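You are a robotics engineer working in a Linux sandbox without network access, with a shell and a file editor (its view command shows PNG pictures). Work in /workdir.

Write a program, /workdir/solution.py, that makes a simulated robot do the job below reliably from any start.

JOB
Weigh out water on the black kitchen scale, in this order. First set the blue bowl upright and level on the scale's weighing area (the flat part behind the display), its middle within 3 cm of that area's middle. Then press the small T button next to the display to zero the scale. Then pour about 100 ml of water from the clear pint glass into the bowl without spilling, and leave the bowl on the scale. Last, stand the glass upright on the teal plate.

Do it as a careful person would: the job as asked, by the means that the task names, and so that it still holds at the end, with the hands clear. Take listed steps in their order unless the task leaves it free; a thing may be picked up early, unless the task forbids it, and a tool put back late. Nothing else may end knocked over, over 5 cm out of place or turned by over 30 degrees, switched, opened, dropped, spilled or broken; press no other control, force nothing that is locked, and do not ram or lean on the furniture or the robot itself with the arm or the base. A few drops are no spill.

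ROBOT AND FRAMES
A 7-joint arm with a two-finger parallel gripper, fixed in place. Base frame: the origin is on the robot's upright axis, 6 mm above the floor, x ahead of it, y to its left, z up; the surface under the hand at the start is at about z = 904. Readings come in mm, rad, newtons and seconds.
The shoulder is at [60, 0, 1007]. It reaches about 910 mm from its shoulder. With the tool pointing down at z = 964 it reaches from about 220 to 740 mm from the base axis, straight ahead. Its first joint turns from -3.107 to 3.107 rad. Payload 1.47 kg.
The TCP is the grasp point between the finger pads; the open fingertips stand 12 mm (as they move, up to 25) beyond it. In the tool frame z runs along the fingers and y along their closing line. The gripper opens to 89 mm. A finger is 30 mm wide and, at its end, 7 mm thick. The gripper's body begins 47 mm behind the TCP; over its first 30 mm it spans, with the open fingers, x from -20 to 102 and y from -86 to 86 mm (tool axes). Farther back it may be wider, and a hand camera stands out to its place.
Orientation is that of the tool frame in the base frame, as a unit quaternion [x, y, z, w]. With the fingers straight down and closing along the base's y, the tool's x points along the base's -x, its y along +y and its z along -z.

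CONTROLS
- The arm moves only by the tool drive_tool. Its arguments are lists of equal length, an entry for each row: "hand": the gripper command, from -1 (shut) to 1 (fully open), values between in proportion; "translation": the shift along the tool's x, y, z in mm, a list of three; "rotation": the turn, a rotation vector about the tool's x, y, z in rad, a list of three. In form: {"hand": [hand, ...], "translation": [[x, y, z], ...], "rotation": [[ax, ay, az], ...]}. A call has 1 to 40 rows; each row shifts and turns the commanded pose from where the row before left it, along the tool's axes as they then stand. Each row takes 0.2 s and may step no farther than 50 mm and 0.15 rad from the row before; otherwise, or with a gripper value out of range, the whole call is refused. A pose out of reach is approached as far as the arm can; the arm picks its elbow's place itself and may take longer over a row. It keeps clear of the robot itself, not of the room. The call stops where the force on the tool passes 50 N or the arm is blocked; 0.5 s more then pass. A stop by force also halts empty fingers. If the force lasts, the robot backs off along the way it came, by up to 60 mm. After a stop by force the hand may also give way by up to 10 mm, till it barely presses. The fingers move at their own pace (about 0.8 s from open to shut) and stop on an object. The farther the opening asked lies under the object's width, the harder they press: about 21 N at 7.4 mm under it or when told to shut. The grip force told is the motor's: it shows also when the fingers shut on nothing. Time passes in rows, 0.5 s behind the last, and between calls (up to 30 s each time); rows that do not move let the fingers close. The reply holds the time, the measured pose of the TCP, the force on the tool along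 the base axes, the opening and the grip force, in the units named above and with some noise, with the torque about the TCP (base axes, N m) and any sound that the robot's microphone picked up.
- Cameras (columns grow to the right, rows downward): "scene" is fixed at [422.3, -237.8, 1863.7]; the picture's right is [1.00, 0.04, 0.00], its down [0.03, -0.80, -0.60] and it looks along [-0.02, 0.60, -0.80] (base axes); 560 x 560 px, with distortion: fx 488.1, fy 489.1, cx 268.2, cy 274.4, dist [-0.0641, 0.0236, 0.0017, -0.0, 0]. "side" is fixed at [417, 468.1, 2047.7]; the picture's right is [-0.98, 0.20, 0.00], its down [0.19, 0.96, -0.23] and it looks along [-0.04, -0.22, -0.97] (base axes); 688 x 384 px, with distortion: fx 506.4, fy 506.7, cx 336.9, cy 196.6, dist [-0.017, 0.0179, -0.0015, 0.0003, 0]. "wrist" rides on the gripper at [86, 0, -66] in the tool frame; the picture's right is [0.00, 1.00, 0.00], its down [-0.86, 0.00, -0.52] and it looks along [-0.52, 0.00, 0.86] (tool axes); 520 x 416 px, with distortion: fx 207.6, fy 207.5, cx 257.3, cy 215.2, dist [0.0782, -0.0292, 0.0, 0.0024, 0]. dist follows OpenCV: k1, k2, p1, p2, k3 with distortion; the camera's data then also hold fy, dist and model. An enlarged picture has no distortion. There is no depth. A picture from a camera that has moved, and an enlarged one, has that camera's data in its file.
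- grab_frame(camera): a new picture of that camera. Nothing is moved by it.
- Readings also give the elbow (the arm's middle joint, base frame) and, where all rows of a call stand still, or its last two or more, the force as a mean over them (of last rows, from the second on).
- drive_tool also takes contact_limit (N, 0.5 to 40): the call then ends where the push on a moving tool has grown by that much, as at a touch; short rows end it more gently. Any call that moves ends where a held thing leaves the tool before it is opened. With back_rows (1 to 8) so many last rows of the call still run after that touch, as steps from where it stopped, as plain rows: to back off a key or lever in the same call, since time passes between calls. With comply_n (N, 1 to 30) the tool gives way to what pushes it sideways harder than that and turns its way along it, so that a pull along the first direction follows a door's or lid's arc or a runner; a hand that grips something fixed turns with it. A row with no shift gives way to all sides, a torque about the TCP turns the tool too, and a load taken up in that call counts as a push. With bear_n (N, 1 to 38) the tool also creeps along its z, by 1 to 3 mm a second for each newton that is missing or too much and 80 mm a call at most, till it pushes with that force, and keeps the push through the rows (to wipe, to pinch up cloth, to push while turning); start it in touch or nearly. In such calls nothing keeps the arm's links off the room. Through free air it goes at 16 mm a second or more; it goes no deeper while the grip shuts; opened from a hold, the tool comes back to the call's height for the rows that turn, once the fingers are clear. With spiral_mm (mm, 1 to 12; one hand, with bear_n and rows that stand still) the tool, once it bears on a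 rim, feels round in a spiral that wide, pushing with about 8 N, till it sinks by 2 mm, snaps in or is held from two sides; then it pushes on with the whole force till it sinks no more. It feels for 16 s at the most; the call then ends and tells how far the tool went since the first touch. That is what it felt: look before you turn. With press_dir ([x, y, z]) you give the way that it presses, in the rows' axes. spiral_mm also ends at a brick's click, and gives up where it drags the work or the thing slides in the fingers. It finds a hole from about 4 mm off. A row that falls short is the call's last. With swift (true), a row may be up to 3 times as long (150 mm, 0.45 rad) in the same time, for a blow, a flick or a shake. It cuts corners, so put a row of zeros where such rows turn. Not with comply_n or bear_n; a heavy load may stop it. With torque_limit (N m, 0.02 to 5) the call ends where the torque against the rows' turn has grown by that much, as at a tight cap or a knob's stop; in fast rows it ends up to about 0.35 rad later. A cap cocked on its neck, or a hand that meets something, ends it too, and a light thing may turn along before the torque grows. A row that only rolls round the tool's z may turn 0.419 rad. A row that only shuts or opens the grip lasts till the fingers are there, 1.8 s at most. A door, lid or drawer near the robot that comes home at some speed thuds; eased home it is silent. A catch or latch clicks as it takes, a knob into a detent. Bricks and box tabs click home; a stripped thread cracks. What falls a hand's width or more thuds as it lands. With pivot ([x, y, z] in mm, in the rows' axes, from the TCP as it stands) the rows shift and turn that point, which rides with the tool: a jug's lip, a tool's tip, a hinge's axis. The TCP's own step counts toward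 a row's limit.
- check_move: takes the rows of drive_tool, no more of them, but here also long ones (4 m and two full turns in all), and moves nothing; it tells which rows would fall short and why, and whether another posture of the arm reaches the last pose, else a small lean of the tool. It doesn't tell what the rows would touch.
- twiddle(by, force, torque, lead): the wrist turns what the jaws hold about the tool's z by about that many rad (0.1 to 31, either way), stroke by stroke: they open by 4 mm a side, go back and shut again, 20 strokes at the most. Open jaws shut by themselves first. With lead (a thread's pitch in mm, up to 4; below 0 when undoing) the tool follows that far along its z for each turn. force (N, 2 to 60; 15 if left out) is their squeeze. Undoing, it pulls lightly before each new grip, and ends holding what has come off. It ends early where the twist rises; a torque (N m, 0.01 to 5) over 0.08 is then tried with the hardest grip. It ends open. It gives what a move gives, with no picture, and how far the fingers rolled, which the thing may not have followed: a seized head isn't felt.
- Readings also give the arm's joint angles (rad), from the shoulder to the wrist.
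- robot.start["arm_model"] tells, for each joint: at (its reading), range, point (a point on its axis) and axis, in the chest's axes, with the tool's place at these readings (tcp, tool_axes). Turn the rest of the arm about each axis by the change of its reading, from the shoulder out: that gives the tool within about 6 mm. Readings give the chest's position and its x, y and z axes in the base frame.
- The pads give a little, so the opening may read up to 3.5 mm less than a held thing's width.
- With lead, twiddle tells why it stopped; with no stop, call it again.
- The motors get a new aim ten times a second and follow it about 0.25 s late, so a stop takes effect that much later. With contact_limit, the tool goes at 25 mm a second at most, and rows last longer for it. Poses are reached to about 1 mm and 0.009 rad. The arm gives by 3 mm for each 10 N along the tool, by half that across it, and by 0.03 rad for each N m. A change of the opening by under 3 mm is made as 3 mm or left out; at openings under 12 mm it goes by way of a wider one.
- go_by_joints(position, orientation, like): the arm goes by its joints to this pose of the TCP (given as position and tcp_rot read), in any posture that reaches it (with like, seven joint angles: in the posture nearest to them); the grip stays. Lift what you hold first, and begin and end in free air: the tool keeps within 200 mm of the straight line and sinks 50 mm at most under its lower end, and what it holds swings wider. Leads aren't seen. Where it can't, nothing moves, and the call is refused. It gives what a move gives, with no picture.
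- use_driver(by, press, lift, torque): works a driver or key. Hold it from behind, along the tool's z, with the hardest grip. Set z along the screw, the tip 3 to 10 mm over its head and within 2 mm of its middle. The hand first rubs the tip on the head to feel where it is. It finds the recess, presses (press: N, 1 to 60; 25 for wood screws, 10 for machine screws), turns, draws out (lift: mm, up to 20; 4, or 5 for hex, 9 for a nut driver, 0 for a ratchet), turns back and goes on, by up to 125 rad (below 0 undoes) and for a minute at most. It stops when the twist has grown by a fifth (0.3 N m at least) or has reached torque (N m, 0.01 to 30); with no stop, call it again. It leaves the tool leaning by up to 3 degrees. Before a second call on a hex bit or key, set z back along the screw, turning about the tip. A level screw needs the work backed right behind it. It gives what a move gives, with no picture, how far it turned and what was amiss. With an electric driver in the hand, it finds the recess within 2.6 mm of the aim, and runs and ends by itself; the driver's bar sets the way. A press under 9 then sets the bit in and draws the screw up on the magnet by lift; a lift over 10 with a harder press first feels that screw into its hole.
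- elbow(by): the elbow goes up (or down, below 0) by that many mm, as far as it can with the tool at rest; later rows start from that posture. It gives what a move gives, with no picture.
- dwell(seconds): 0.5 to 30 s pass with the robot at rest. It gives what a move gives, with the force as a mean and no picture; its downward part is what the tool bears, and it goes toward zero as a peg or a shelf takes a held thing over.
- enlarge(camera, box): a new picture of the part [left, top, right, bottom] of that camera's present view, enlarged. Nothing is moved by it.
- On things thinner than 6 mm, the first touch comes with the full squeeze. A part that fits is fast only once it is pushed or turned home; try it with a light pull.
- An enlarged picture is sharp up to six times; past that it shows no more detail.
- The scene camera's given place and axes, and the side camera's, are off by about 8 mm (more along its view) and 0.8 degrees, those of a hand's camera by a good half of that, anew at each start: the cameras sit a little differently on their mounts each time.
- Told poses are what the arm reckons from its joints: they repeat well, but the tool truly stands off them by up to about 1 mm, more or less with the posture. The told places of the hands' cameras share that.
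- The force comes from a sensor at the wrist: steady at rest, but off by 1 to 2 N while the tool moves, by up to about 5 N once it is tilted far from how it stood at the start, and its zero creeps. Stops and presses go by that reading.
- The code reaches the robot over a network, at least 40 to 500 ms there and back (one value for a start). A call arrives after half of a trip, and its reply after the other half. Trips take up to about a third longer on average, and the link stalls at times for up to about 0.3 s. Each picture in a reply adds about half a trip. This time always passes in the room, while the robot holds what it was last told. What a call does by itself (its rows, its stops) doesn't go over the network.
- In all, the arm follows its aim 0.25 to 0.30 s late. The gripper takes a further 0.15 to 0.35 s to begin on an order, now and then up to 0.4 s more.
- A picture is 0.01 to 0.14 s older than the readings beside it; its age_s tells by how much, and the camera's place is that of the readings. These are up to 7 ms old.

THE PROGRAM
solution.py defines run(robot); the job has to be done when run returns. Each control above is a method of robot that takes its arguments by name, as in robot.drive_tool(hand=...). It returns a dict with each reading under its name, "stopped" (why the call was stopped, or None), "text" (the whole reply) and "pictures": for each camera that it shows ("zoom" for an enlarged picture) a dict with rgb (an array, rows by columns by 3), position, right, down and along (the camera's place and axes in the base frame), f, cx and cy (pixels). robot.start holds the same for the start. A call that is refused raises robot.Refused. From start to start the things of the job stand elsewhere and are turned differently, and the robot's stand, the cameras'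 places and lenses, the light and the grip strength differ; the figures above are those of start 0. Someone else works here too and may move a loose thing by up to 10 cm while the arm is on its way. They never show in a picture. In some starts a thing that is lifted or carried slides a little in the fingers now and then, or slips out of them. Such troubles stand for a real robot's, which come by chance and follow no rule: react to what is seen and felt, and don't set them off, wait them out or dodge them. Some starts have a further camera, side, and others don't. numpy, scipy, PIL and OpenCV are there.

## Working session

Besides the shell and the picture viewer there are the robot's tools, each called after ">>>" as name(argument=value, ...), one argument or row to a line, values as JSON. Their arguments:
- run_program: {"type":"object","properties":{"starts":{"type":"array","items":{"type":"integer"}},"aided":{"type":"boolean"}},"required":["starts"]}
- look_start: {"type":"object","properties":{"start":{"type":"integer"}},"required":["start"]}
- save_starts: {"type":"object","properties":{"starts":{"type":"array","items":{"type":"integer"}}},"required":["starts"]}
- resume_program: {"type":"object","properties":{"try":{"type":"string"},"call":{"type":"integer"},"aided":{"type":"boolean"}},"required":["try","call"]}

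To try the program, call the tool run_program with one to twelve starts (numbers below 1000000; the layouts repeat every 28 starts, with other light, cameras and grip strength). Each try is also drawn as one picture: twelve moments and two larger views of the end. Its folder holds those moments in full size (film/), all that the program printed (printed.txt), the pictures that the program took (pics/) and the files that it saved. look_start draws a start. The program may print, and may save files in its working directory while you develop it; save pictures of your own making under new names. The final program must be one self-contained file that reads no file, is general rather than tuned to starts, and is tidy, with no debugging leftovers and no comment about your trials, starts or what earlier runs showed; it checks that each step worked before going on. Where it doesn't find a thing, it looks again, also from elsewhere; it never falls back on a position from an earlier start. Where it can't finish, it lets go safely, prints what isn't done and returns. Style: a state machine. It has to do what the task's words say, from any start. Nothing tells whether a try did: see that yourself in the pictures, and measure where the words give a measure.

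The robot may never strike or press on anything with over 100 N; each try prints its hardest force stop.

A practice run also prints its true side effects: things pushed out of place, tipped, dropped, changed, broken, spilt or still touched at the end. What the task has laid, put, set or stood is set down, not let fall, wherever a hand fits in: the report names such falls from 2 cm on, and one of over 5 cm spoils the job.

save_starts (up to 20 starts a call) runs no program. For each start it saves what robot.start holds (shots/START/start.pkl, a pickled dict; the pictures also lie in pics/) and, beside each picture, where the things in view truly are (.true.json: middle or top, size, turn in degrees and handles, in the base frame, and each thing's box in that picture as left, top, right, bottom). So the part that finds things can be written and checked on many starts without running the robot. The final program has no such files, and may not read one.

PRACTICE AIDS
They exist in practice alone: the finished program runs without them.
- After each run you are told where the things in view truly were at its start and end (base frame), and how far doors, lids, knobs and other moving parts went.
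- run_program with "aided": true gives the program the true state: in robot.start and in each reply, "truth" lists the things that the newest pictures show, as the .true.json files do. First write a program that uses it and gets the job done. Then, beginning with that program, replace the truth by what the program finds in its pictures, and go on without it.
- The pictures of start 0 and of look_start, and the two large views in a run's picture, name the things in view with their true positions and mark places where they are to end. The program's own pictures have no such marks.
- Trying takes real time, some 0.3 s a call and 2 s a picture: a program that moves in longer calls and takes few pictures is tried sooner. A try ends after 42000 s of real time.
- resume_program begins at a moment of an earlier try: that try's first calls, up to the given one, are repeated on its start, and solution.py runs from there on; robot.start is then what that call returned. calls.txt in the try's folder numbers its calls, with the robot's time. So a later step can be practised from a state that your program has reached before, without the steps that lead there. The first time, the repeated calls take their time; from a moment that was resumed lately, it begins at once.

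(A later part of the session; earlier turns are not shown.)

```bash
cd /workdir && cat src/f_arm.py src/g_eyes.py
```

```text
# ---------------------------------------------------------------- the arm

ROW_TIME = 0.2
FULL_OPENING = 89.0
SHUT_TIP = 25.0                 # from the TCP to the shut fingertips
FROM_ABOVE = np.array([0.0, 0.0, 0.0, 1.6, 0.0, 1.3, -1.2])      # joint angles, facing straight ahead
FROM_THE_SIDE = np.array([-0.4, 0.2, 0.0, 2.0, 1.9, 1.2, -2.0])


class Linkage:
    """The arm's kinematics, from the model that the robot tells."""

    def __init__(self, start):
        model, chest = start["arm_model"], np.array(start["chest position"])
        self.zero, self.limits = np.array(model["at"]), np.array(model["range"]) + [0.12, -0.12]
        self.limits[3] = 0.55, 2.85     # the elbow neither stretched nor folded up
        self.points, self.directions = np.array(model["point"]) + chest, unit(np.array(model["axis"]))
        self.tcp, self.tool = np.array(model["tcp"]) + chest, np.array(model["tool_axes"]).T
        self.shoulder = self.points[0]

    def bearing(self, point):
        return np.arctan2(*(point - self.shoulder)[1::-1])

    def chain(self, angles):
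        """The tool's pose, and a point and the direction of each joint's axis."""
        axes, shift, points, directions = np.eye(3), np.zeros(3), [], []
        steps = turn(self.directions * (angles - self.zero)[:, None])
        for point, direction, step in zip(self.points, self.directions, steps):
            points.append(axes @ point + shift)
            directions.append(axes @ direction)
            shift, axes = shift + axes @ (point - step @ point), axes @ step
        return (axes @ self.tcp + shift, axes @ self.tool), np.array(points), np.array(directions)

    def solve(self, pose, posture):
        """Joint angles for a pose, elbow up and near this posture; None if out of reach."""
        angles = posture + np.eye(7)[0] * self.bearing(pose[0])
        ease = np.array([1, 1, 0.05, 1, 1, 1, 1])
        for _ in range(40):
            (position, axes), points, directions = self.chain(angles)
            miss = np.concatenate([(pose[0] - position) / 300, axes @ turn_between(axes, pose[1])])
            if np.linalg.norm(miss) < 2e-3:
                return angles
            slopes = np.vstack([np.cross(directions, position - points).T / 300, directions.T]) * ease
            step = ease * (slopes.T @ np.linalg.solve(slopes @ slopes.T + 1e-3 * np.eye(6), miss))
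            angles = np.clip(angles + step * min(1, 0.4 / np.abs(step).max()), *self.limits.T)
        return None

    def balls(self, angles):
        """Balls (x, y, z, radius) that cover the wrist and the forearm."""
        (position, axes), points, directions = self.chain(angles)
        elbow, wrist = points[3], points[5]
        middles = [wrist + side * directions[5] for side in (-45, 0, 45)]
        middles += [(wrist + position - 200 * axes[:, 2]) / 2]
        forearm = np.linspace(wrist, elbow, 6)[1:]
        return np.vstack([np.column_stack([middles, [52] * 4]), np.column_stack([forearm, [70] * 5])])


def hand_balls(pose, opening):
    """Balls (x, y, z, radius) that cover the fingers, the gripper and its camera."""
    tip, half = SHUT_TIP - 13 * (opening / FULL_OPENING) ** 2, opening / 2
    balls = [(86, 0, -70, 24), (60, 0, -100, 18), (0, 0, -160, 42), (0, 0, -200, 45), (0, 0, -245, 47)]
    for side in (-1, 1):
        balls += [(x, side * (half + 5), tip - back, 7) for x in (-8, 8) for back in (7, 20, 33, 46)]
        balls += [(0, side * (half + 18), tip - 58, 16), (0, side * (half + 29), tip - 78, 16)]
        balls += [(x, side * 32, -74, 22) for x in (-15, 15)]
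        balls += [(0, side * 16, z, 39) for z in (-95, -125)]
    balls = np.array(balls, float)
    return np.column_stack([pose[0] + balls[:, :3] @ pose[1].T, balls[:, 3]])


def gap_to_round(balls, foot, outline):
    """The least room between any of the balls and a round thing."""
    heights = np.linspace(0, outline[-1, 0], 15)
    aside = np.maximum(apart(balls[:, :3], foot)[:, None] - radius_at(outline, heights), 0)
    return np.min(np.hypot(aside, balls[:, 2:3] - foot[2] - heights) - balls[:, 3:])


def gap_to_scale(balls, scale):
    local = (balls[:, :3] - scale.at(SCALE_MIDDLE)) @ scale.axes
    outside = np.maximum(np.column_stack([np.abs(local[:, :2]) - SCALE_HALF, local[:, 2]]), 0)
    return np.min(np.linalg.norm(outside, axis=1) - balls[:, 3])


def shifted(pose, by):
    return pose[0] + by, pose[1]


def backed(pose, by):
    return shifted(pose, -by * pose[1][:, 2])


def between(a, b, shares):
    twist = turn_between(a[1], b[1])
    return [(a[0] + s * (b[0] - a[0]), a[1] @ turn(s * twist)) for s in shares]


class Arm:
    """Moves in base-frame poses, and keeps the newest readings."""

    def __init__(self, robot):
        self.robot, self.hand = robot, 1.0
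        self.note(robot.start)

    def note(self, reply):
        self.pose = np.array(reply["position"], float), Rotation.from_quat(reply["tcp_rot"]).as_matrix()
        self.angles, self.opening = np.array(reply["joint angles"]), reply["gripper_width"]
        self.force = np.array(reply.get("mean force", reply["wrist_force"]), float)
        return reply["stopped"]

    def rows(self, poses):
        steps = list(zip([self.pose, *poses], poses))
        return {"hand": [self.hand] * len(steps),
                "translation": [(a[1].T @ (b[0] - a[0])).tolist() for a, b in steps],
                "rotation": [turn_between(a[1], b[1]).tolist() for a, b in steps]}

    def follow(self, poses, touch=None):
        """Goes through the poses, one a row.  With `touch` (N), tells whether a touch ended it."""
        options = {"contact_limit": touch} if touch else {}
        for first in range(0, len(poses), 40):
            stopped = self.note(self.robot.drive_tool(**self.rows(poses[first:first + 40]), **options))
            if stopped and touch and "as much as was asked" in stopped:
                return True
            if stopped:
                raise Trouble(stopped)
        position, axes = poses[-1]
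        if np.linalg.norm(self.pose[0] - position) > 12 or np.linalg.norm(turn_between(self.pose[1], axes)) > 0.06:
            raise Trouble("the hand fell short of its aim")
        return False

    def line(self, pose, speed, rate):
        """Poses along a straight line that start and end softly (speed in mm/s, rate in rad/s)."""
        seconds = max(np.linalg.norm(pose[0] - self.pose[0]) / speed,
                      np.linalg.norm(turn_between(self.pose[1], pose[1])) / rate)
        pace = np.concatenate([[0.3, 0.7], np.ones(max(0, int(np.ceil(seconds / ROW_TIME)) - 2)), [0.7, 0.3]])
        return between(self.pose, pose, np.cumsum(pace) / pace.sum())

    def move(self, pose, speed=200.0, rate=0.65, touch=None):
        return self.follow(self.line(pose, speed, rate), touch)

    def swing(self, pose, angles):
        """Goes by the joints, in free air."""
        stopped = self.note(self.robot.go_by_joints(
            position=pose[0].tolist(), orientation=Rotation.from_matrix(pose[1]).as_quat().tolist(),
            like=angles.tolist()))
        if stopped:
            raise Trouble(stopped)

    def set_opening(self, opening, wait=True):
        self.hand = float(np.clip(2 * opening / FULL_OPENING - 1, -1, 1))
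        if wait:
            self.follow([self.pose] * 3)

    def rest(self, seconds):
        self.note(self.robot.dwell(seconds=seconds))


# ---------------------------------------------------------------- the cameras

MOUNT_DOUBT = {"wrist": np.array([4.0] * 3 + [0.5 * DEG] * 3), "fixed": np.array([8.0, 8.0, 15.0] + [0.8 * DEG] * 3)}


def scale_marks(picture, z):
    """Points on the scale's top and their pixels, with the scale itself; or None."""
    found = measure_scale(picture, z) if picture else None
    if not found:
        return None
    scale, pixels = found
    logo = logo_pixel(picture, scale)
    if logo is None:
        return scale, DISPLAY_CORNERS, pixels
    return scale, np.vstack([DISPLAY_CORNERS, LOGO]), np.vstack([pixels, logo])


def mark_misses(view, mount, scale):
    """By how many mm the marks of a view (picture, points, pixels) miss those of the scale."""
    picture, points, pixels = view
    picture = picture.remounted(mount)
    return ((picture.project(scale.at(points)) - pixels) * picture.pixel_size(scale.pan)).ravel()


class Eyes:
    """Takes pictures, and corrects them for how each camera truly sits on its mount."""

    def __init__(self, robot):
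        self.robot = robot
        self.first = dict(robot.start["pictures"])
        self.fixed = [name for name in self.first if name != "wrist"]
        self.mounts = {}

    def take(self, camera):
        data = self.robot.grab_frame(camera=camera)["pictures"][camera]
        return Picture(data, self.mounts.get(camera))

    def close_up(self, camera, points, margin, whole=None):
        """An enlarged picture of these points and `margin` mm around; None if out of view."""
        if whole is None:
            whole = self.take(camera) if camera == "wrist" else Picture(self.first[camera], self.mounts.get(camera))
        pixels = whole.project(points)
        if not whole.holds(pixels).all():
            return None
        margin /= whole.pixel_size(points[0])
        box = np.clip([pixels.min(axis=0) - margin, pixels.max(axis=0) + margin], 0, whole.size)
        data = self.robot.enlarge(camera=camera, box=box.round().astype(int).ravel().tolist())["pictures"]["zoom"]
        return Picture(data, self.mounts.get(camera))

    def fit_wrist(self, views, scale):
        """Finds the wrist camera's mount and the scale's place from views of its marks."""
        def misses(x):
            seen = [mark_misses(view, x[:6], Scale(x[6:9], x[9])) for view in views]
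            return np.concatenate([*seen, 0.3 * x[:6] / MOUNT_DOUBT["wrist"]])
        fit = least_squares(misses, [*np.zeros(6), *scale.pan, scale.yaw], x_scale="jac")
        if np.abs(fit.fun).max() > 3:
            raise Trouble("the views of the scale do not agree")
        self.mounts["wrist"] = fit.x[:6]
        return Scale(fit.x[6:9], fit.x[9])

    def fit_fixed(self, camera, view, scale):
        """Finds a fixed camera's mount from its view of the scale, whose place is known."""
        fit = least_squares(lambda x: np.concatenate([mark_misses(view, x, scale), 0.3 * x / MOUNT_DOUBT["fixed"]]),
                            np.zeros(6), x_scale="jac")
        if np.abs(fit.fun).max() < 1.5:
            self.mounts[camera] = fit.x
```

```bash
cd /workdir && cat src/h_job.py
```

```text
# ---------------------------------------------------------------- the job

WANTED = 100.0
FREE_AIR = 250.0                # over the counter, the TCP is clear of everything
GRIP_HEIGHT = 70.0              # of the TCP over the glass's foot
BOWL_OPENING = 36.0
ENOUGH_ROOM = 25.0
OUTLINES = {"bowl": BOWL, "glass": GLASS, "plate": PLATE}


def leaning(bearing, lean, camera_side):
    """Tool axes that point down, and by `lean` toward `bearing`; the camera toward `camera_side`."""
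    upright = axes_from(-UP, heading(camera_side))
    return turn(heading(bearing - np.pi / 2) * lean) @ upright


def level(bearing):
    """Tool axes that point level toward `bearing`, the camera on top."""
    return axes_from(heading(bearing), UP)


def bowl_grip(foot, bearing):
    """The pose that pinches the bowl's wall, on the side that faces away from `bearing`."""
    axes = leaning(bearing, BOWL_WALL_LEAN, bearing + np.pi / 2)
    top, radius = BOWL[-1]
    return foot + UP * top - heading(bearing) * (radius - 2) + 18 * axes[:, 2], axes


class Job:
    """The state machine: each state is a method that returns the next state."""

    def __init__(self, robot):
        self.robot, self.arm, self.eyes = robot, Arm(robot), Eyes(robot)
        self.linkage = Linkage(robot.start)
        self.counter, self.scale = ROUGH_COUNTER_Z, None
        self.feet = {}
        self.posture = None
        self.held = None

    # ---- planning

    def room(self, balls, ignore=()):
        """The least room between the balls and the things on the counter."""
        gaps = [gap_to_round(balls, foot, OUTLINES[name]) for name, foot in self.feet.items()
                if name not in ignore and name != self.held]
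        if self.scale and "scale" not in ignore:
            gaps.append(gap_to_scale(balls, self.scale))
        return min(gaps, default=np.inf)

    def choose(self, options, posture, opening, ignore=(), least=3.0):
        """Of options (cost, poses), the poses within reach that leave most room at least cost."""
        rooms = [min(self.room(hand_balls(pose, opening), ignore) for pose in poses) for _, poses in options]
        merits = [min(room, ENOUGH_ROOM) - cost for room, (cost, _) in zip(rooms, options)]
        best, best_merit = None, -np.inf
        for index in np.argsort(merits)[::-1]:
            (cost, poses), room = options[index], min(rooms[index], ENOUGH_ROOM)
            if merits[index] <= best_merit:
                break
            for pose in poses:
                angles = self.linkage.solve(pose, posture) if room >= least else None
                room = -np.inf if angles is None else min(room, self.room(self.linkage.balls(angles)))
            if room >= least and room - cost > best_merit:
                best, best_merit = poses, room - cost
        if best is None:
            raise Trouble("there is no clear way to reach there")
        return best

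    def in_free_air(self, pose, posture):
        """A pose in free air over this one, and its joint angles."""
        raised = shifted(pose, UP * max(0.0, self.counter + FREE_AIR - pose[0][2]))
        for inward in (0, 40, 80, 120, -40):
            over = shifted(raised, -inward * heading(self.linkage.bearing(pose[0])))
            angles = self.linkage.solve(over, posture)
            if angles is not None:
                return over, angles
        return raised, None

    def rise(self):
        if self.arm.pose[0][2] < self.counter + FREE_AIR - 15:
            self.arm.move(self.in_free_air(self.arm.pose, FROM_ABOVE if self.posture is None else self.posture)[0])

    def travel_over(self, pose, posture):
        """Takes the empty hand through free air to over a pose."""
        over, angles = self.in_free_air(pose, posture)
        if angles is None:
            raise Trouble("the place is out of reach")
        self.rise()
        self.arm.swing(over, angles)
        self.posture = posture

    def face(self, point, distance, lean, aside=0.0, camera_side=90 * DEG):
        """Points the empty hand at a point from free air."""
        bearing = self.linkage.bearing(point)
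        options = [(abs(more) + abs(turned) / 2 + farther / 10,
                    [backed((point, leaning(bearing + aside + turned * DEG, lean + more * DEG,
                                            bearing + camera_side + turned * DEG)), distance + farther)])
                   for more in (0, -10, 10, -20, 20, 30) for turned in (0, 30, -30, 60, -60)
                   for farther in (0, 40, 90)]
        options = [o for o in options if o[1][0][0][2] > self.counter + FREE_AIR - 15]
        self.travel_over(self.choose(options, FROM_ABOVE, FULL_OPENING)[0], FROM_ABOVE)

    # ---- looking

    def spot(self, name, picture, z=None):
        """Notes where a thing stands in this picture; tells whether it was seen."""
        z = self.counter if z is None else z
        if name == "glass":
            foot, score = find_glass(picture, z, self.feet.get(name))
            seen = score > 0.33
        else:
            foot, share = (find_bowl if name == "bowl" else find_plate)(picture, z)
            seen = share > 0.4
        if seen:
            self.feet[name] = foot
        return seen

    def reading(self, camera):
        """The grams on the display as this camera sees it, or None."""
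        picture = self.eyes.close_up(camera, self.scale.at(np.vstack([DISPLAY_CORNERS, BUTTON])), 45)
        found = measure_scale(picture, self.scale.pan[2]) if picture else None
        if found and camera == "wrist":
            self.scale = found[0]
        return read_display(picture, found[1]) if found else None

    # ---- states

    def survey(self):
        for camera in [*self.eyes.fixed, "wrist"]:
            picture = Picture(self.eyes.first[camera])
            self.scale = find_scale(picture, self.counter + SCALE_HEIGHT) or self.scale
            for name in OUTLINES:
                self.spot(name, picture)
        return self.calibrate

    def calibrate(self):
        views, fixed_views = [], {}
        for aside, lean, camera_side in ((0, 25, 0), (-90, 25, 50), (0, 10, 100), (90, 25, 150)):
            self.face(self.scale.at(DISPLAY / 2), 250, lean * DEG, aside * DEG, camera_side * DEG)
            whole = self.eyes.take("wrist")
            self.scale = find_scale(whole, self.scale.pan[2]) or self.scale
            points = self.scale.at(np.vstack([DISPLAY_CORNERS, BUTTON, LOGO]))
            picture = self.eyes.close_up("wrist", points, 35, whole)
            marks = scale_marks(picture, self.scale.pan[2])
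            if marks:
                views.append((picture, *marks[1:]))
            for camera in self.eyes.fixed:
                if camera not in fixed_views:
                    picture = self.eyes.close_up(camera, points, 55)
                    marks = scale_marks(picture, self.scale.pan[2])
                    if marks:
                        fixed_views[camera] = (picture, *marks[1:])
        if len(views) < 3:
            raise Trouble("the scale's display is not seen clearly")
        self.scale = self.eyes.fit_wrist(views, self.scale)
        self.counter = self.scale.pan[2] - SCALE_HEIGHT
        for camera, view in fixed_views.items():
            self.eyes.fit_fixed(camera, view, self.scale)
        return self.pick_bowl

    def pick_bowl(self):
        self.face(self.feet["bowl"] + UP * 60, 210, 15 * DEG)
        self.spot("bowl", self.eyes.take("wrist"))
        for _ in range(4):
            foot = self.feet["bowl"]
            grips = [(abs(a) / 8, bowl_grip(foot, self.linkage.bearing(foot) + a * DEG)) for a in range(-60, 61, 15)]
            hover, _, grip = self.choose([(cost, [backed(g, 100), backed(g, 50), g]) for cost, g in grips],
                                         FROM_ABOVE, BOWL_OPENING, ignore=["bowl"])
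            self.arm.set_opening(BOWL_OPENING, wait=False)
            self.arm.move(hover)
            self.spot("bowl", self.eyes.take("wrist"))
            if apart(self.feet["bowl"], foot) < 4:
                break
        if self.arm.move(grip, touch=8):
            raise Trouble("the fingers met something on the way to the bowl's rim")
        self.arm.set_opening(0)
        if not 2 < self.arm.opening < 16:
            raise Trouble("the fingers did not shut on the bowl's wall")
        self.held = "bowl"
        self.eyes.take("wrist")
        return self.place_bowl

    def place_bowl(self):
        lifted = shifted(self.arm.pose, UP * (SCALE_HEIGHT + 20))
        self.arm.move(lifted, speed=40)
        self.eyes.take("wrist")
        grips = [(abs(a) / 8, bowl_grip(self.scale.pan, self.linkage.bearing(self.scale.pan) + a * DEG))
                 for a in range(-75, 61, 15)]
        _, over, down, _, away = self.choose(
            [(cost, [*between(lifted, shifted(g, UP * 20), [0.5, 1]), g, backed(g, 50), backed(g, 100)]) for cost, g in grips],
            FROM_ABOVE, BOWL_OPENING)
        self.arm.move(over, speed=80, rate=0.4)
        self.eyes.take("wrist")
        if not self.arm.move(shifted(down, -8 * UP), speed=10, touch=3):
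            raise Trouble("the bowl did not come to rest on the scale")
        self.arm.set_opening(BOWL_OPENING)
        self.held = None
        self.arm.move(away, speed=100)
        return self.tare

    def tare(self):
        self.face(self.scale.at(DISPLAY / 2), 240, 15 * DEG)
        picture = self.eyes.take("wrist")
        self.spot("bowl", picture, self.scale.pan[2])
        self.spot("glass", picture)
        print("bowl weighs", self.reading("wrist"))
        button = self.scale.at(BUTTON)
        bearing, options = self.linkage.bearing(button), []
        leans = [(0, 0), *itertools.product((8, 16, 24), range(0, 360, 30))]
        for (lean, toward), camera_side in itertools.product(leans, range(-60, 151, 15)):
            axes = leaning(bearing + toward * DEG, lean * DEG, bearing + camera_side * DEG)
            lowest = np.append(-np.tanh(axes[2, :2] / 0.08) * [11, 3], SHUT_TIP)
            press = button - axes @ lowest, axes
            options.append((lean / 4 + 25 * abs(axes[2, 0]) + abs(camera_side - 90) / 40,
                            [backed(press, b) for b in (150, 90, 45, 12, 0)]))
        hover, _, _, near, press = self.choose(options, FROM_ABOVE, 0, ignore=["scale"])
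        self.travel_over(hover, FROM_ABOVE)
        self.arm.set_opening(0)
        self.arm.move(hover)
        self.eyes.take("wrist")
        self.arm.move(near, speed=100)
        self.arm.move(shifted(press, -8 * UP), speed=8, touch=6)
        self.arm.move(hover, speed=100)
        self.face(self.scale.at(DISPLAY / 2), 240, 15 * DEG)
        print("tared", self.reading("wrist"))
        self.arm.set_opening(FULL_OPENING)
        return self.pick_glass

    def pick_glass(self):
        self.face(self.feet["glass"] + UP * 70, 240, 40 * DEG, 30 * DEG, 120 * DEG)
        self.spot("glass", self.eyes.take("wrist"))
        for _ in range(4):
            foot = self.feet["glass"]
            grips = [(abs(a - 50) / 10, (foot + UP * GRIP_HEIGHT, level(self.linkage.bearing(foot) + a * DEG)))
                     for a in range(15, 126, 5)]
            ready, _, grip = self.choose([(cost, [backed(g, 110), backed(g, 55), backed(g, 1)]) for cost, g in grips],
                                         FROM_THE_SIDE, FULL_OPENING, ignore=["glass"])
            self.travel_over(ready, FROM_THE_SIDE)
            self.spot("glass", self.eyes.take("wrist"))
            if apart(self.feet["glass"], foot) > 10:
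                continue
            self.arm.move(ready)
            whole = self.eyes.take("wrist")
            self.eyes.close_up("wrist", on_glass(foot, np.arange(8.), [0, 148] * 4), 15, whole)
            self.spot("glass", whole)
            if apart(self.feet["glass"], foot) < 10:
                break
        self.arm.rest(1)
        self.arm.move(backed(grip, 60), speed=60)
        self.eyes.take("wrist")
        self.arm.move(grip, speed=40)
        self.arm.set_opening(0)
        self.held = "glass"
        self.eyes.take("wrist")
        self.arm.move(shifted(grip, UP * 15), speed=30)
        self.arm.rest(1)
        self.arm.move(shifted(grip, UP * 115), speed=80)
        self.eyes.take("wrist")
        return self.pour

    def pour(self):
        axes = level(self.linkage.bearing(self.scale.pan) + 50 * DEG)
        self.arm.move((self.scale.pan - axes[:, 1] * 60 + UP * 167, axes), speed=100, rate=0.4)
        self.eyes.take("wrist")
        self.arm.move((self.scale.pan - axes[:, 1] * 80 + UP * 140, axes @ turn([0, 0, 0.6])), speed=100, rate=0.4)
        self.eyes.take("wrist")
        self.arm.rest(5)
        self.arm.move((self.scale.pan - axes[:, 1] * 60 + UP * 167, axes), speed=100, rate=0.4)
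        for camera in self.eyes.fixed:
            self.spot("plate", self.eyes.take(camera))
        return self.place_glass

    def place_glass(self):
        foot = self.feet["plate"] + UP * PLATE_FLOOR
        grips = [(abs(a - 30) / 10, (foot + UP * GRIP_HEIGHT, level(self.linkage.bearing(foot) + a * DEG)))
                 for a in range(10, 100, 5)]
        over, down, away = self.choose([(cost, [shifted(g, UP * 109), g, backed(g, 100)]) for cost, g in grips],
                                       FROM_THE_SIDE, FULL_OPENING, ignore=["plate"])
        self.arm.move(over, speed=100, rate=0.4)
        self.eyes.take("wrist")
        for camera in self.eyes.fixed:
            self.spot("plate", self.eyes.take(camera))
        if apart(self.feet["plate"], foot) > 15:
            return self.place_glass
        self.arm.move(shifted(down, UP * 20), speed=80)
        self.arm.move(shifted(down, -UP * 8), speed=10, touch=3)
        self.arm.set_opening(FULL_OPENING)
        self.held = None
        self.arm.move(away, speed=60)
        self.eyes.take("wrist")
        self.rise()
        return None

    def run(self):
        state = self.survey
        while state:
            state = state()


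def run(robot):
    Job(robot).run()
```

```bash
cd /workdir && cat src/b_scale.py src/b_zread.py src/c_round.py src/d_glass.py src/e_water.py
```

```text
# ---------------------------------------------------------------- seeing the scale

CORNER_SIGNS = np.array([[-1, 1], [1, 1], [1, -1], [-1, -1]])
DISPLAY_CORNERS = DISPLAY + np.column_stack([CORNER_SIGNS * DISPLAY_HALF, np.zeros(4)])


def bright_oblongs(picture, z):
    """Yields (middle, turn) of bright patches at the height z that have the display's size."""
    for level in 40 * 1.17 ** np.arange(12):
        mask = (picture.grey > level).astype(np.uint8)
        for contour in cv2.findContours(mask, cv2.RETR_LIST, cv2.CHAIN_APPROX_SIMPLE)[0]:
            hull = cv2.convexHull(contour)
            if cv2.contourArea(hull) < 50:
                continue
            flat = picture.on_level(hull, z)[:, :2].astype(np.float32)
            middle, (long, short), angle = cv2.minAreaRect(flat)
            if long < short:
                long, short, angle = short, long, angle + 90
            middle = np.array([*middle, z])
            if (50 < long < 70 and 17 < short < 31 and within_reach(middle)
                    and cv2.contourArea(flat) > 0.8 * long * short):
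                yield middle, angle * DEG


def mark_contrast(picture, scale, mark):
    """How far a small white mark stands out from the dark top around it."""
    patch = picture.grey_at(scale.at(mark + grid(np.arange(-12, 13), np.arange(-12, 13))))
    patch = cv2.GaussianBlur(patch, (0, 0), 1.5)
    return float(patch[5:-5, 5:-5].max() - max(np.median(patch[0]), np.median(patch[-1])))


def find_scale(picture, z):
    """The scale whose top is at the height z, by its display, button and logo; or None."""
    strip = grid(np.arange(-40, 41), np.arange(-19, 20))
    beyond = np.max(np.abs(strip[..., :2]) - DISPLAY_HALF, axis=-1)
    border, around = (beyond < -1) & (beyond > -4), beyond > 2
    best, best_score = None, 0.85
    for middle, angle in bright_oblongs(picture, z):
        for yaw in (angle, angle + np.pi):
            scale = Scale.from_display(middle, yaw)
            pixels = picture.project(scale.at(DISPLAY + strip))
            patch = sample(picture.grey, pixels)
            bright, dark = np.median(patch[border]), np.median(patch[around])
            red, green, blue = (np.median(sample(picture.rgb[..., c], pixels[border])) for c in range(3))
            if bright < 1.25 * dark or green < (red + blue) / 2 or min(red, blue) < 0.7 * green:
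                continue
            shape = likeness(patch[border | around], border[border | around].astype(float))
            marks = [np.clip(mark_contrast(picture, scale, m) / (bright - dark), 0, 0.3)
                     for m in (BUTTON, LOGO)]
            if shape > 0.7 and shape + sum(marks) > best_score:
                best, best_score = scale, shape + sum(marks)
    return best


def display_corners(picture, scale):
    """The pixels of the display's four corners, from its edges; None if they are not clear."""
    across = np.arange(-3, 3.01, 0.1)
    lines = []
    for a, b in zip(DISPLAY_CORNERS, np.roll(DISPLAY_CORNERS, -1, axis=0)):
        out = unit((a + b) / 2 - DISPLAY)
        share = np.linspace(0.08, 0.92, 40)
        points = a + share[:, None, None] * (b - a) + across[:, None] * out
        fall = -ndimage.gaussian_filter1d(picture.grey_at(scale.at(points)), 3, axis=1, order=1)
        offset = across[np.argmax(fall, axis=1)]
        ends = least_squares(lambda e: e[0] + (e[1] - e[0]) * share - offset,
                             [np.median(offset)] * 2, loss="cauchy", f_scale=0.2)
        if np.mean(np.abs(ends.fun) < 0.5) < 0.5:
            return None
        lines.append(np.cross(a + out * ends.x[0] + UP, b + out * ends.x[1] + UP))
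    corners = np.cross(np.roll(lines, 1, axis=0), lines)
    pixels = picture.project(scale.at(corners / corners[:, 2:] - UP))
    return pixels if picture.holds(pixels).all() else None


def logo_pixel(picture, scale):
    """The pixel of the middle of the logo at the back of the scale, or None."""
    points = scale.at(LOGO + grid(np.arange(-32, 32, 0.25), np.arange(-14, 14, 0.25)))
    if not picture.holds(picture.project(points)).all():
        return None
    patch = cv2.morphologyEx(picture.grey_at(points), cv2.MORPH_TOPHAT, np.ones((45, 45), np.uint8))
    weight = np.maximum(patch - 0.35 * patch.max(), 0)
    if patch.max() < 25 or weight[[0, -1]].any() or weight[:, [0, -1]].any():
        return None
    return picture.project(np.tensordot(weight, points, 2) / weight.sum())


def measure_scale(picture, z):
    """The scale and the pixels of its display's corners, or None."""
    scale = find_scale(picture, z)
    pixels = display_corners(picture, scale) if scale else None
    if pixels is None:
        return None
    corners = picture.on_level(pixels, z)
    along = CORNER_SIGNS[:, 0] @ corners
    return Scale.from_display(corners.mean(axis=0), np.arctan2(along[1], along[0])), pixels


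# ---------------------------------------------------------------- reading the display

DIGIT_ROWS = (
    "..++++-....-+++.....+##+-....+##+-......-#+...+++++++...-###+..-++###++..-+##++....++++-..",
    ".+#####-..+##-+....######+..######+.....###-..######+..+#####+.-#######-.###+##+..######..",
    "-##-.+##..#++#+...-##-.-##.-#+..-##....+###+..##.......##-.-++......-##.-##..-##.--+..--+.",
    "-##...##..-.+##-...--..-##......-##...-#+++-..##......-++...........##-.-##-.-##-+#+..-##+",
    "+##...##+...+##-.......+##....--##+...++.+#+.-#####+..-#+-#++-.....+##...+##++#+.+##..-##+",
    "+##...##+...-##-......+##-....####...+#-.+#+.-###+###.+#######....-##-....#####-.-##+-+##+",
    "+##...##+...-##-.....+##-.....-+###--#+..+#+..--..-##++##-.-##+...+##....##+--##-.+######+",
    "-##...##-...+##-....###-.........##++##++###+......##+-##...##+...##+...+##...###..----##+",
    ".##-.-##-...-##-...+##.....-##...##++########-+-...##+-##-..##+..-##-...+##...###.--..-##-",
    ".+#+-+##..--+##+---##+----.-##+++##-.....+#+.+##--+##-.###-+##-..+##....-##+.-##--##+-##+.",
    ".-#####-.-########+#######-.-#####+......+#+..+#####+..-#####+...+##.....-#####+..+#####-.",
    "...+++....---------+++++++....-+--.......---...-+++.....--+--....---.......-+--....-++-...",
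)
DIGITS = np.hsplit(np.array([[".-+#".index(c) for c in row] for row in DIGIT_ROWS], np.float32), 10)
TYPE_SIZES = {1: 85.0, 2: 85.0, 3: 79.3}    # by the count of digits, on a display 240 px wide


def read_digit(ink, left, top, width, height):
    """The digit in this cell of the display, or None if none fits clearly."""
    cell = grid((np.arange(9) + 0.5) * width / 9 + left, (np.arange(12) + 0.5) * height / 12 + top)[..., :2]
    looks = [sample(ink, cell - 0.5 + shift) for shift in itertools.product((-1.5, 0, 1.5), repeat=2)]
    fits = np.array([max(likeness(look, digit) for look in looks) for digit in DIGITS])
    second, first = np.sort(fits)[-2:]
    return int(np.argmax(fits)) if first > 0.82 and first > second + 0.03 else None


def read_display(picture, corners):
    """The grams that the display shows, or None."""
    frame = np.float32([[0, 0], [240, 0], [240, 96], [0, 96]]) - 0.5
    flat = cv2.warpPerspective(picture.grey, cv2.getPerspectiveTransform(np.float32(corners), frame), (240, 96))
    flat = cv2.GaussianBlur(flat, (0, 0), 1)
    ink = 1 - flat / (cv2.morphologyEx(flat, cv2.MORPH_CLOSE, np.ones((25, 25))) + 1e-3)
    ink = cv2.GaussianBlur(ink / np.maximum(cv2.dilate(ink, np.ones((11, 11))), 0.25), (0, 0), 1.5)
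    for count, size in TYPE_SIZES.items():
        pitch, space = 0.556 * size, 0.278 * size
        left = 120 - (count * pitch + space + 0.611 * size) / 2
        right = left + count * pitch
        blanks = ink[20:70, int(left) - 14:int(left)], ink[20:70, int(right) + 2:int(right + space) - 2]
        digits = [read_digit(ink, left + i * pitch, 48 - 0.47 * size, pitch, 0.74 * size) for i in range(count)]
        if None not in digits and max(blank.mean() for blank in blanks) < 0.3:
            return int("".join(map(str, digits)))
    return None


# ---------------------------------------------------------------- seeing the bowl and the plate

def colour_patches(picture, hues, saturation):
    """Yields the edge pixels of each sizeable patch of a colour (hues in degrees)."""
    smooth = cv2.GaussianBlur(picture.rgb.astype(np.float32), (0, 0), 0.8)
    hue, sat, value = cv2.split(cv2.cvtColor(smooth, cv2.COLOR_RGB2HSV))
    chroma = sat * value * ((hue > hues[0]) & (hue < hues[1]))
    seeds = ndimage.binary_opening((chroma > 16) & (sat > saturation), iterations=2)
    labels, count = ndimage.label(seeds)
    for label in 1 + np.flatnonzero(np.bincount(labels.ravel(), minlength=count + 1)[1:] > 250):
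        patch = labels == label
        patch = ndimage.binary_dilation(patch, iterations=3) & (chroma > 0.45 * np.median(chroma[patch]))
        contours = cv2.findContours(patch.astype(np.uint8), cv2.RETR_EXTERNAL, cv2.CHAIN_APPROX_NONE)[0]
        yield max(contours, key=len).reshape(-1, 2).astype(float)


def outline_gaps(picture, rays, outline, feet):
    """By how many pixels each ray passes outside a round thing that stands at each of `feet`."""
    heights = np.linspace(outline[0, 0], outline[-1, 0], 7)
    drop = np.minimum(rays[:, 2], -1e-3)
    gaps = []
    for height, radius in zip(heights, radius_at(outline, heights)):
        length = (feet[..., None, 2] + height - picture.position[2]) / drop
        off = picture.position[:2] + rays[:, :2] * length[..., None] - feet[..., None, :2]
        distance = np.linalg.norm(off, axis=-1) + 1e-6
        slope = np.sum(off * rays[:, :2], axis=-1) / distance / drop
        gaps.append((distance - radius) / np.hypot(1, slope) / np.abs(length) * picture.focal[0])
    return np.min(gaps, axis=0) + 0.5


def find_round(picture, outline, hues, saturation, z):
    """(foot, share of its outline that is seen) of a coloured round thing on the level z."""
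    best = (None, 0.0)
    top, radius = outline[-1]
    for edge in colour_patches(picture, hues, saturation):
        edge = edge[picture.holds(edge)]
        if len(edge) < 40:
            continue
        edge = edge[::max(1, len(edge) // 150)]
        flat = picture.on_level(edge, z + top)
        foot = np.median(flat, axis=0) - UP * top
        if not within_reach(foot):
            continue
        rays = picture.rays(edge)
        size = picture.pixel_size(foot)
        for span, step in ((90, 9), (9, 2)):
            feet = foot + grid(*[np.arange(-span, span + 1, step)] * 2).reshape(-1, 3)
            gaps = outline_gaps(picture, rays, outline, feet) / max(1.5, step / size)
            foot = feet[np.argmin(np.sum(np.clip(gaps, -1, 1.3) ** 2, axis=1))]
        fit = least_squares(lambda xy: outline_gaps(picture, rays, outline, np.append(xy, z)),
                            foot[:2], loss="cauchy", f_scale=0.7)
        foot, slack = np.append(fit.x, z), max(1.5, 2.5 / size)
        seen = unit(edge[np.abs(fit.fun) < slack] - picture.project(foot + UP * top * 0.7))
        share = len(set(np.floor(np.arctan2(seen[:, 1], seen[:, 0]) / (10 * DEG)) % 36)) / 36
        if np.mean(fit.fun > 4 * slack) < 0.2 and share > best[1]:
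            best = (foot, share)
    return best


def find_bowl(picture, z):
    return find_round(picture, BOWL, (205, 250), 0.35, z)


def find_plate(picture, z):
    return find_round(picture, PLATE, (160, 202), 0.2, z)


# ---------------------------------------------------------------- seeing the glass

class Edges:
    """The brightness slopes of a picture at one blur, to be read along drawn curves."""

    def __init__(self, picture, blur):
        self.picture = picture
        light = np.log(picture.grey + 20)
        self.slopes = [ndimage.gaussian_filter(light, blur, order=o) * blur for o in ((0, 1), (1, 0))]

    def along(self, curve, signed=False):
        """How well edges follow a curve (..., n, 3), from about 0 to 1.

        With `signed`, only edges count that are brighter on the curve's left.
        """
        pixels = self.picture.project(curve)
        way = unit(np.gradient(pixels, axis=-2) + 1e-9)
        gx, gy = (sample(s, pixels) for s in self.slopes)
        across, lengthwise = gx * way[..., 1] - gy * way[..., 0], gx * way[..., 0] + gy * way[..., 1]
        fit = ((across if signed else np.abs(across)) - np.abs(lengthwise)) / (np.hypot(gx, gy) + 0.03)
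        return np.mean(np.maximum(fit, -0.2) * self.picture.holds(pixels), axis=-1)


def on_glass(feet, angles, heights, outline=GLASS):
    """Points on the wall of glasses that stand at `feet`."""
    heights = np.asarray(heights, float)
    ring = heading(angles) * radius_at(outline, heights)[..., None]
    return feet[..., None, :] + ring + heights[..., None] * UP


def glass_flanks(feet, eye):
    """The angle of the wall's side that faces the eye, and from there to its two flanks."""
    to_eye = eye - feet
    widening = (GLASS[1, 1] - GLASS[0, 1]) / GLASS[1, 0]
    cosine = (GLASS[0, 1] + widening * to_eye[..., 2]) / (apart(eye, feet) + 1e-6)
    return np.arctan2(to_eye[..., 1], to_eye[..., 0])[..., None], np.arccos(np.clip(cosine, 0, 1))[..., None]


def glass_score(edges, feet):
    """How well flanks, rim and the foot of the water fit a glass standing at each of `feet`."""
    front, flank = glass_flanks(feet, edges.picture.position)
    top, heights = GLASS[-1, 0], np.linspace(20, 142, 14)
    half = np.linspace(-1.35, 1.35, 12)
    parts = [edges.along(on_glass(feet, front + side * flank, heights)) for side in (-1, 1)]
    parts += [edges.along(on_glass(feet, front + half + far, [top])) for far in (0, np.pi)]
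    parts += [edges.along(on_glass(feet, front + half, GLASS_INSIDE[:1, 0], GLASS_INSIDE), signed=True)]
    parts = np.sort(parts, axis=0)
    return np.tensordot([0.25, 0.25, 0.2, 0.15, 0.15], parts, 1)


def find_glass(picture, z, near=None, span=130):
    """(foot, score) of the glass standing on the level z, anywhere or about `near`."""
    step = 6
    if near is None:
        feet = grid(np.arange(-250, 1050, step), np.arange(-1050, 1050, step))
    else:
        feet = grid(*[np.arange(-span, span + 1, step)] * 2) + near * [1, 1, 0]
    feet = feet.reshape(-1, 3) + UP * z
    feet = feet[within_reach(feet) & picture.holds(picture.project(feet + UP * 70))]
    if not len(feet):
        return None, 0.0
    size = picture.pixel_size(np.median(feet, axis=0))
    coarse, fine = (Edges(picture, max(0.8, blur / size)) for blur in (2.2, 0.9))
    scores = glass_score(coarse, feet)
    best = (None, 0.0)
    for _ in range(8):
        foot = feet[np.argmax(scores)]
        scores[apart(feet, foot) < 15] = -1
        for edges, steps in ((coarse, np.arange(-6, 7, 1.5)), (fine, np.arange(-3, 3.1, 0.5))):
            about = foot + grid(steps, steps).reshape(-1, 3)
            local = glass_score(edges, about)
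            foot = about[np.argmax(local)]
        if local.max() > best[1]:
            best = (foot, float(local.max()))
    return best


# ---------------------------------------------------------------- the water

def water_under(tilt, level=None):
    """The ml in the glass: upright and filled to `level`, or tilted and full to its lip."""
    heights = np.arange(GLASS_INSIDE[0, 0] + 0.125, GLASS_INSIDE[1, 0], 0.25)
    radii = radius_at(GLASS_INSIDE, heights)
    if level is not None:
        return np.sum(np.pi * radii[heights < level] ** 2) * 0.25 / 1000
    top, lip = GLASS_INSIDE[1]
    dry = np.clip((lip - (top - heights) / np.tan(tilt)) / radii, -1, 1)
    return np.sum(radii ** 2 * (np.arccos(dry) - dry * np.sqrt(1 - dry ** 2))) * 0.25 / 1000


def tilt_that_keeps(volume):
    volume = np.clip(volume, water_under(88 * DEG) + 1, water_under(10 * DEG) - 1)
    return brentq(lambda tilt: water_under(tilt) - volume, 10 * DEG, 88 * DEG)
```

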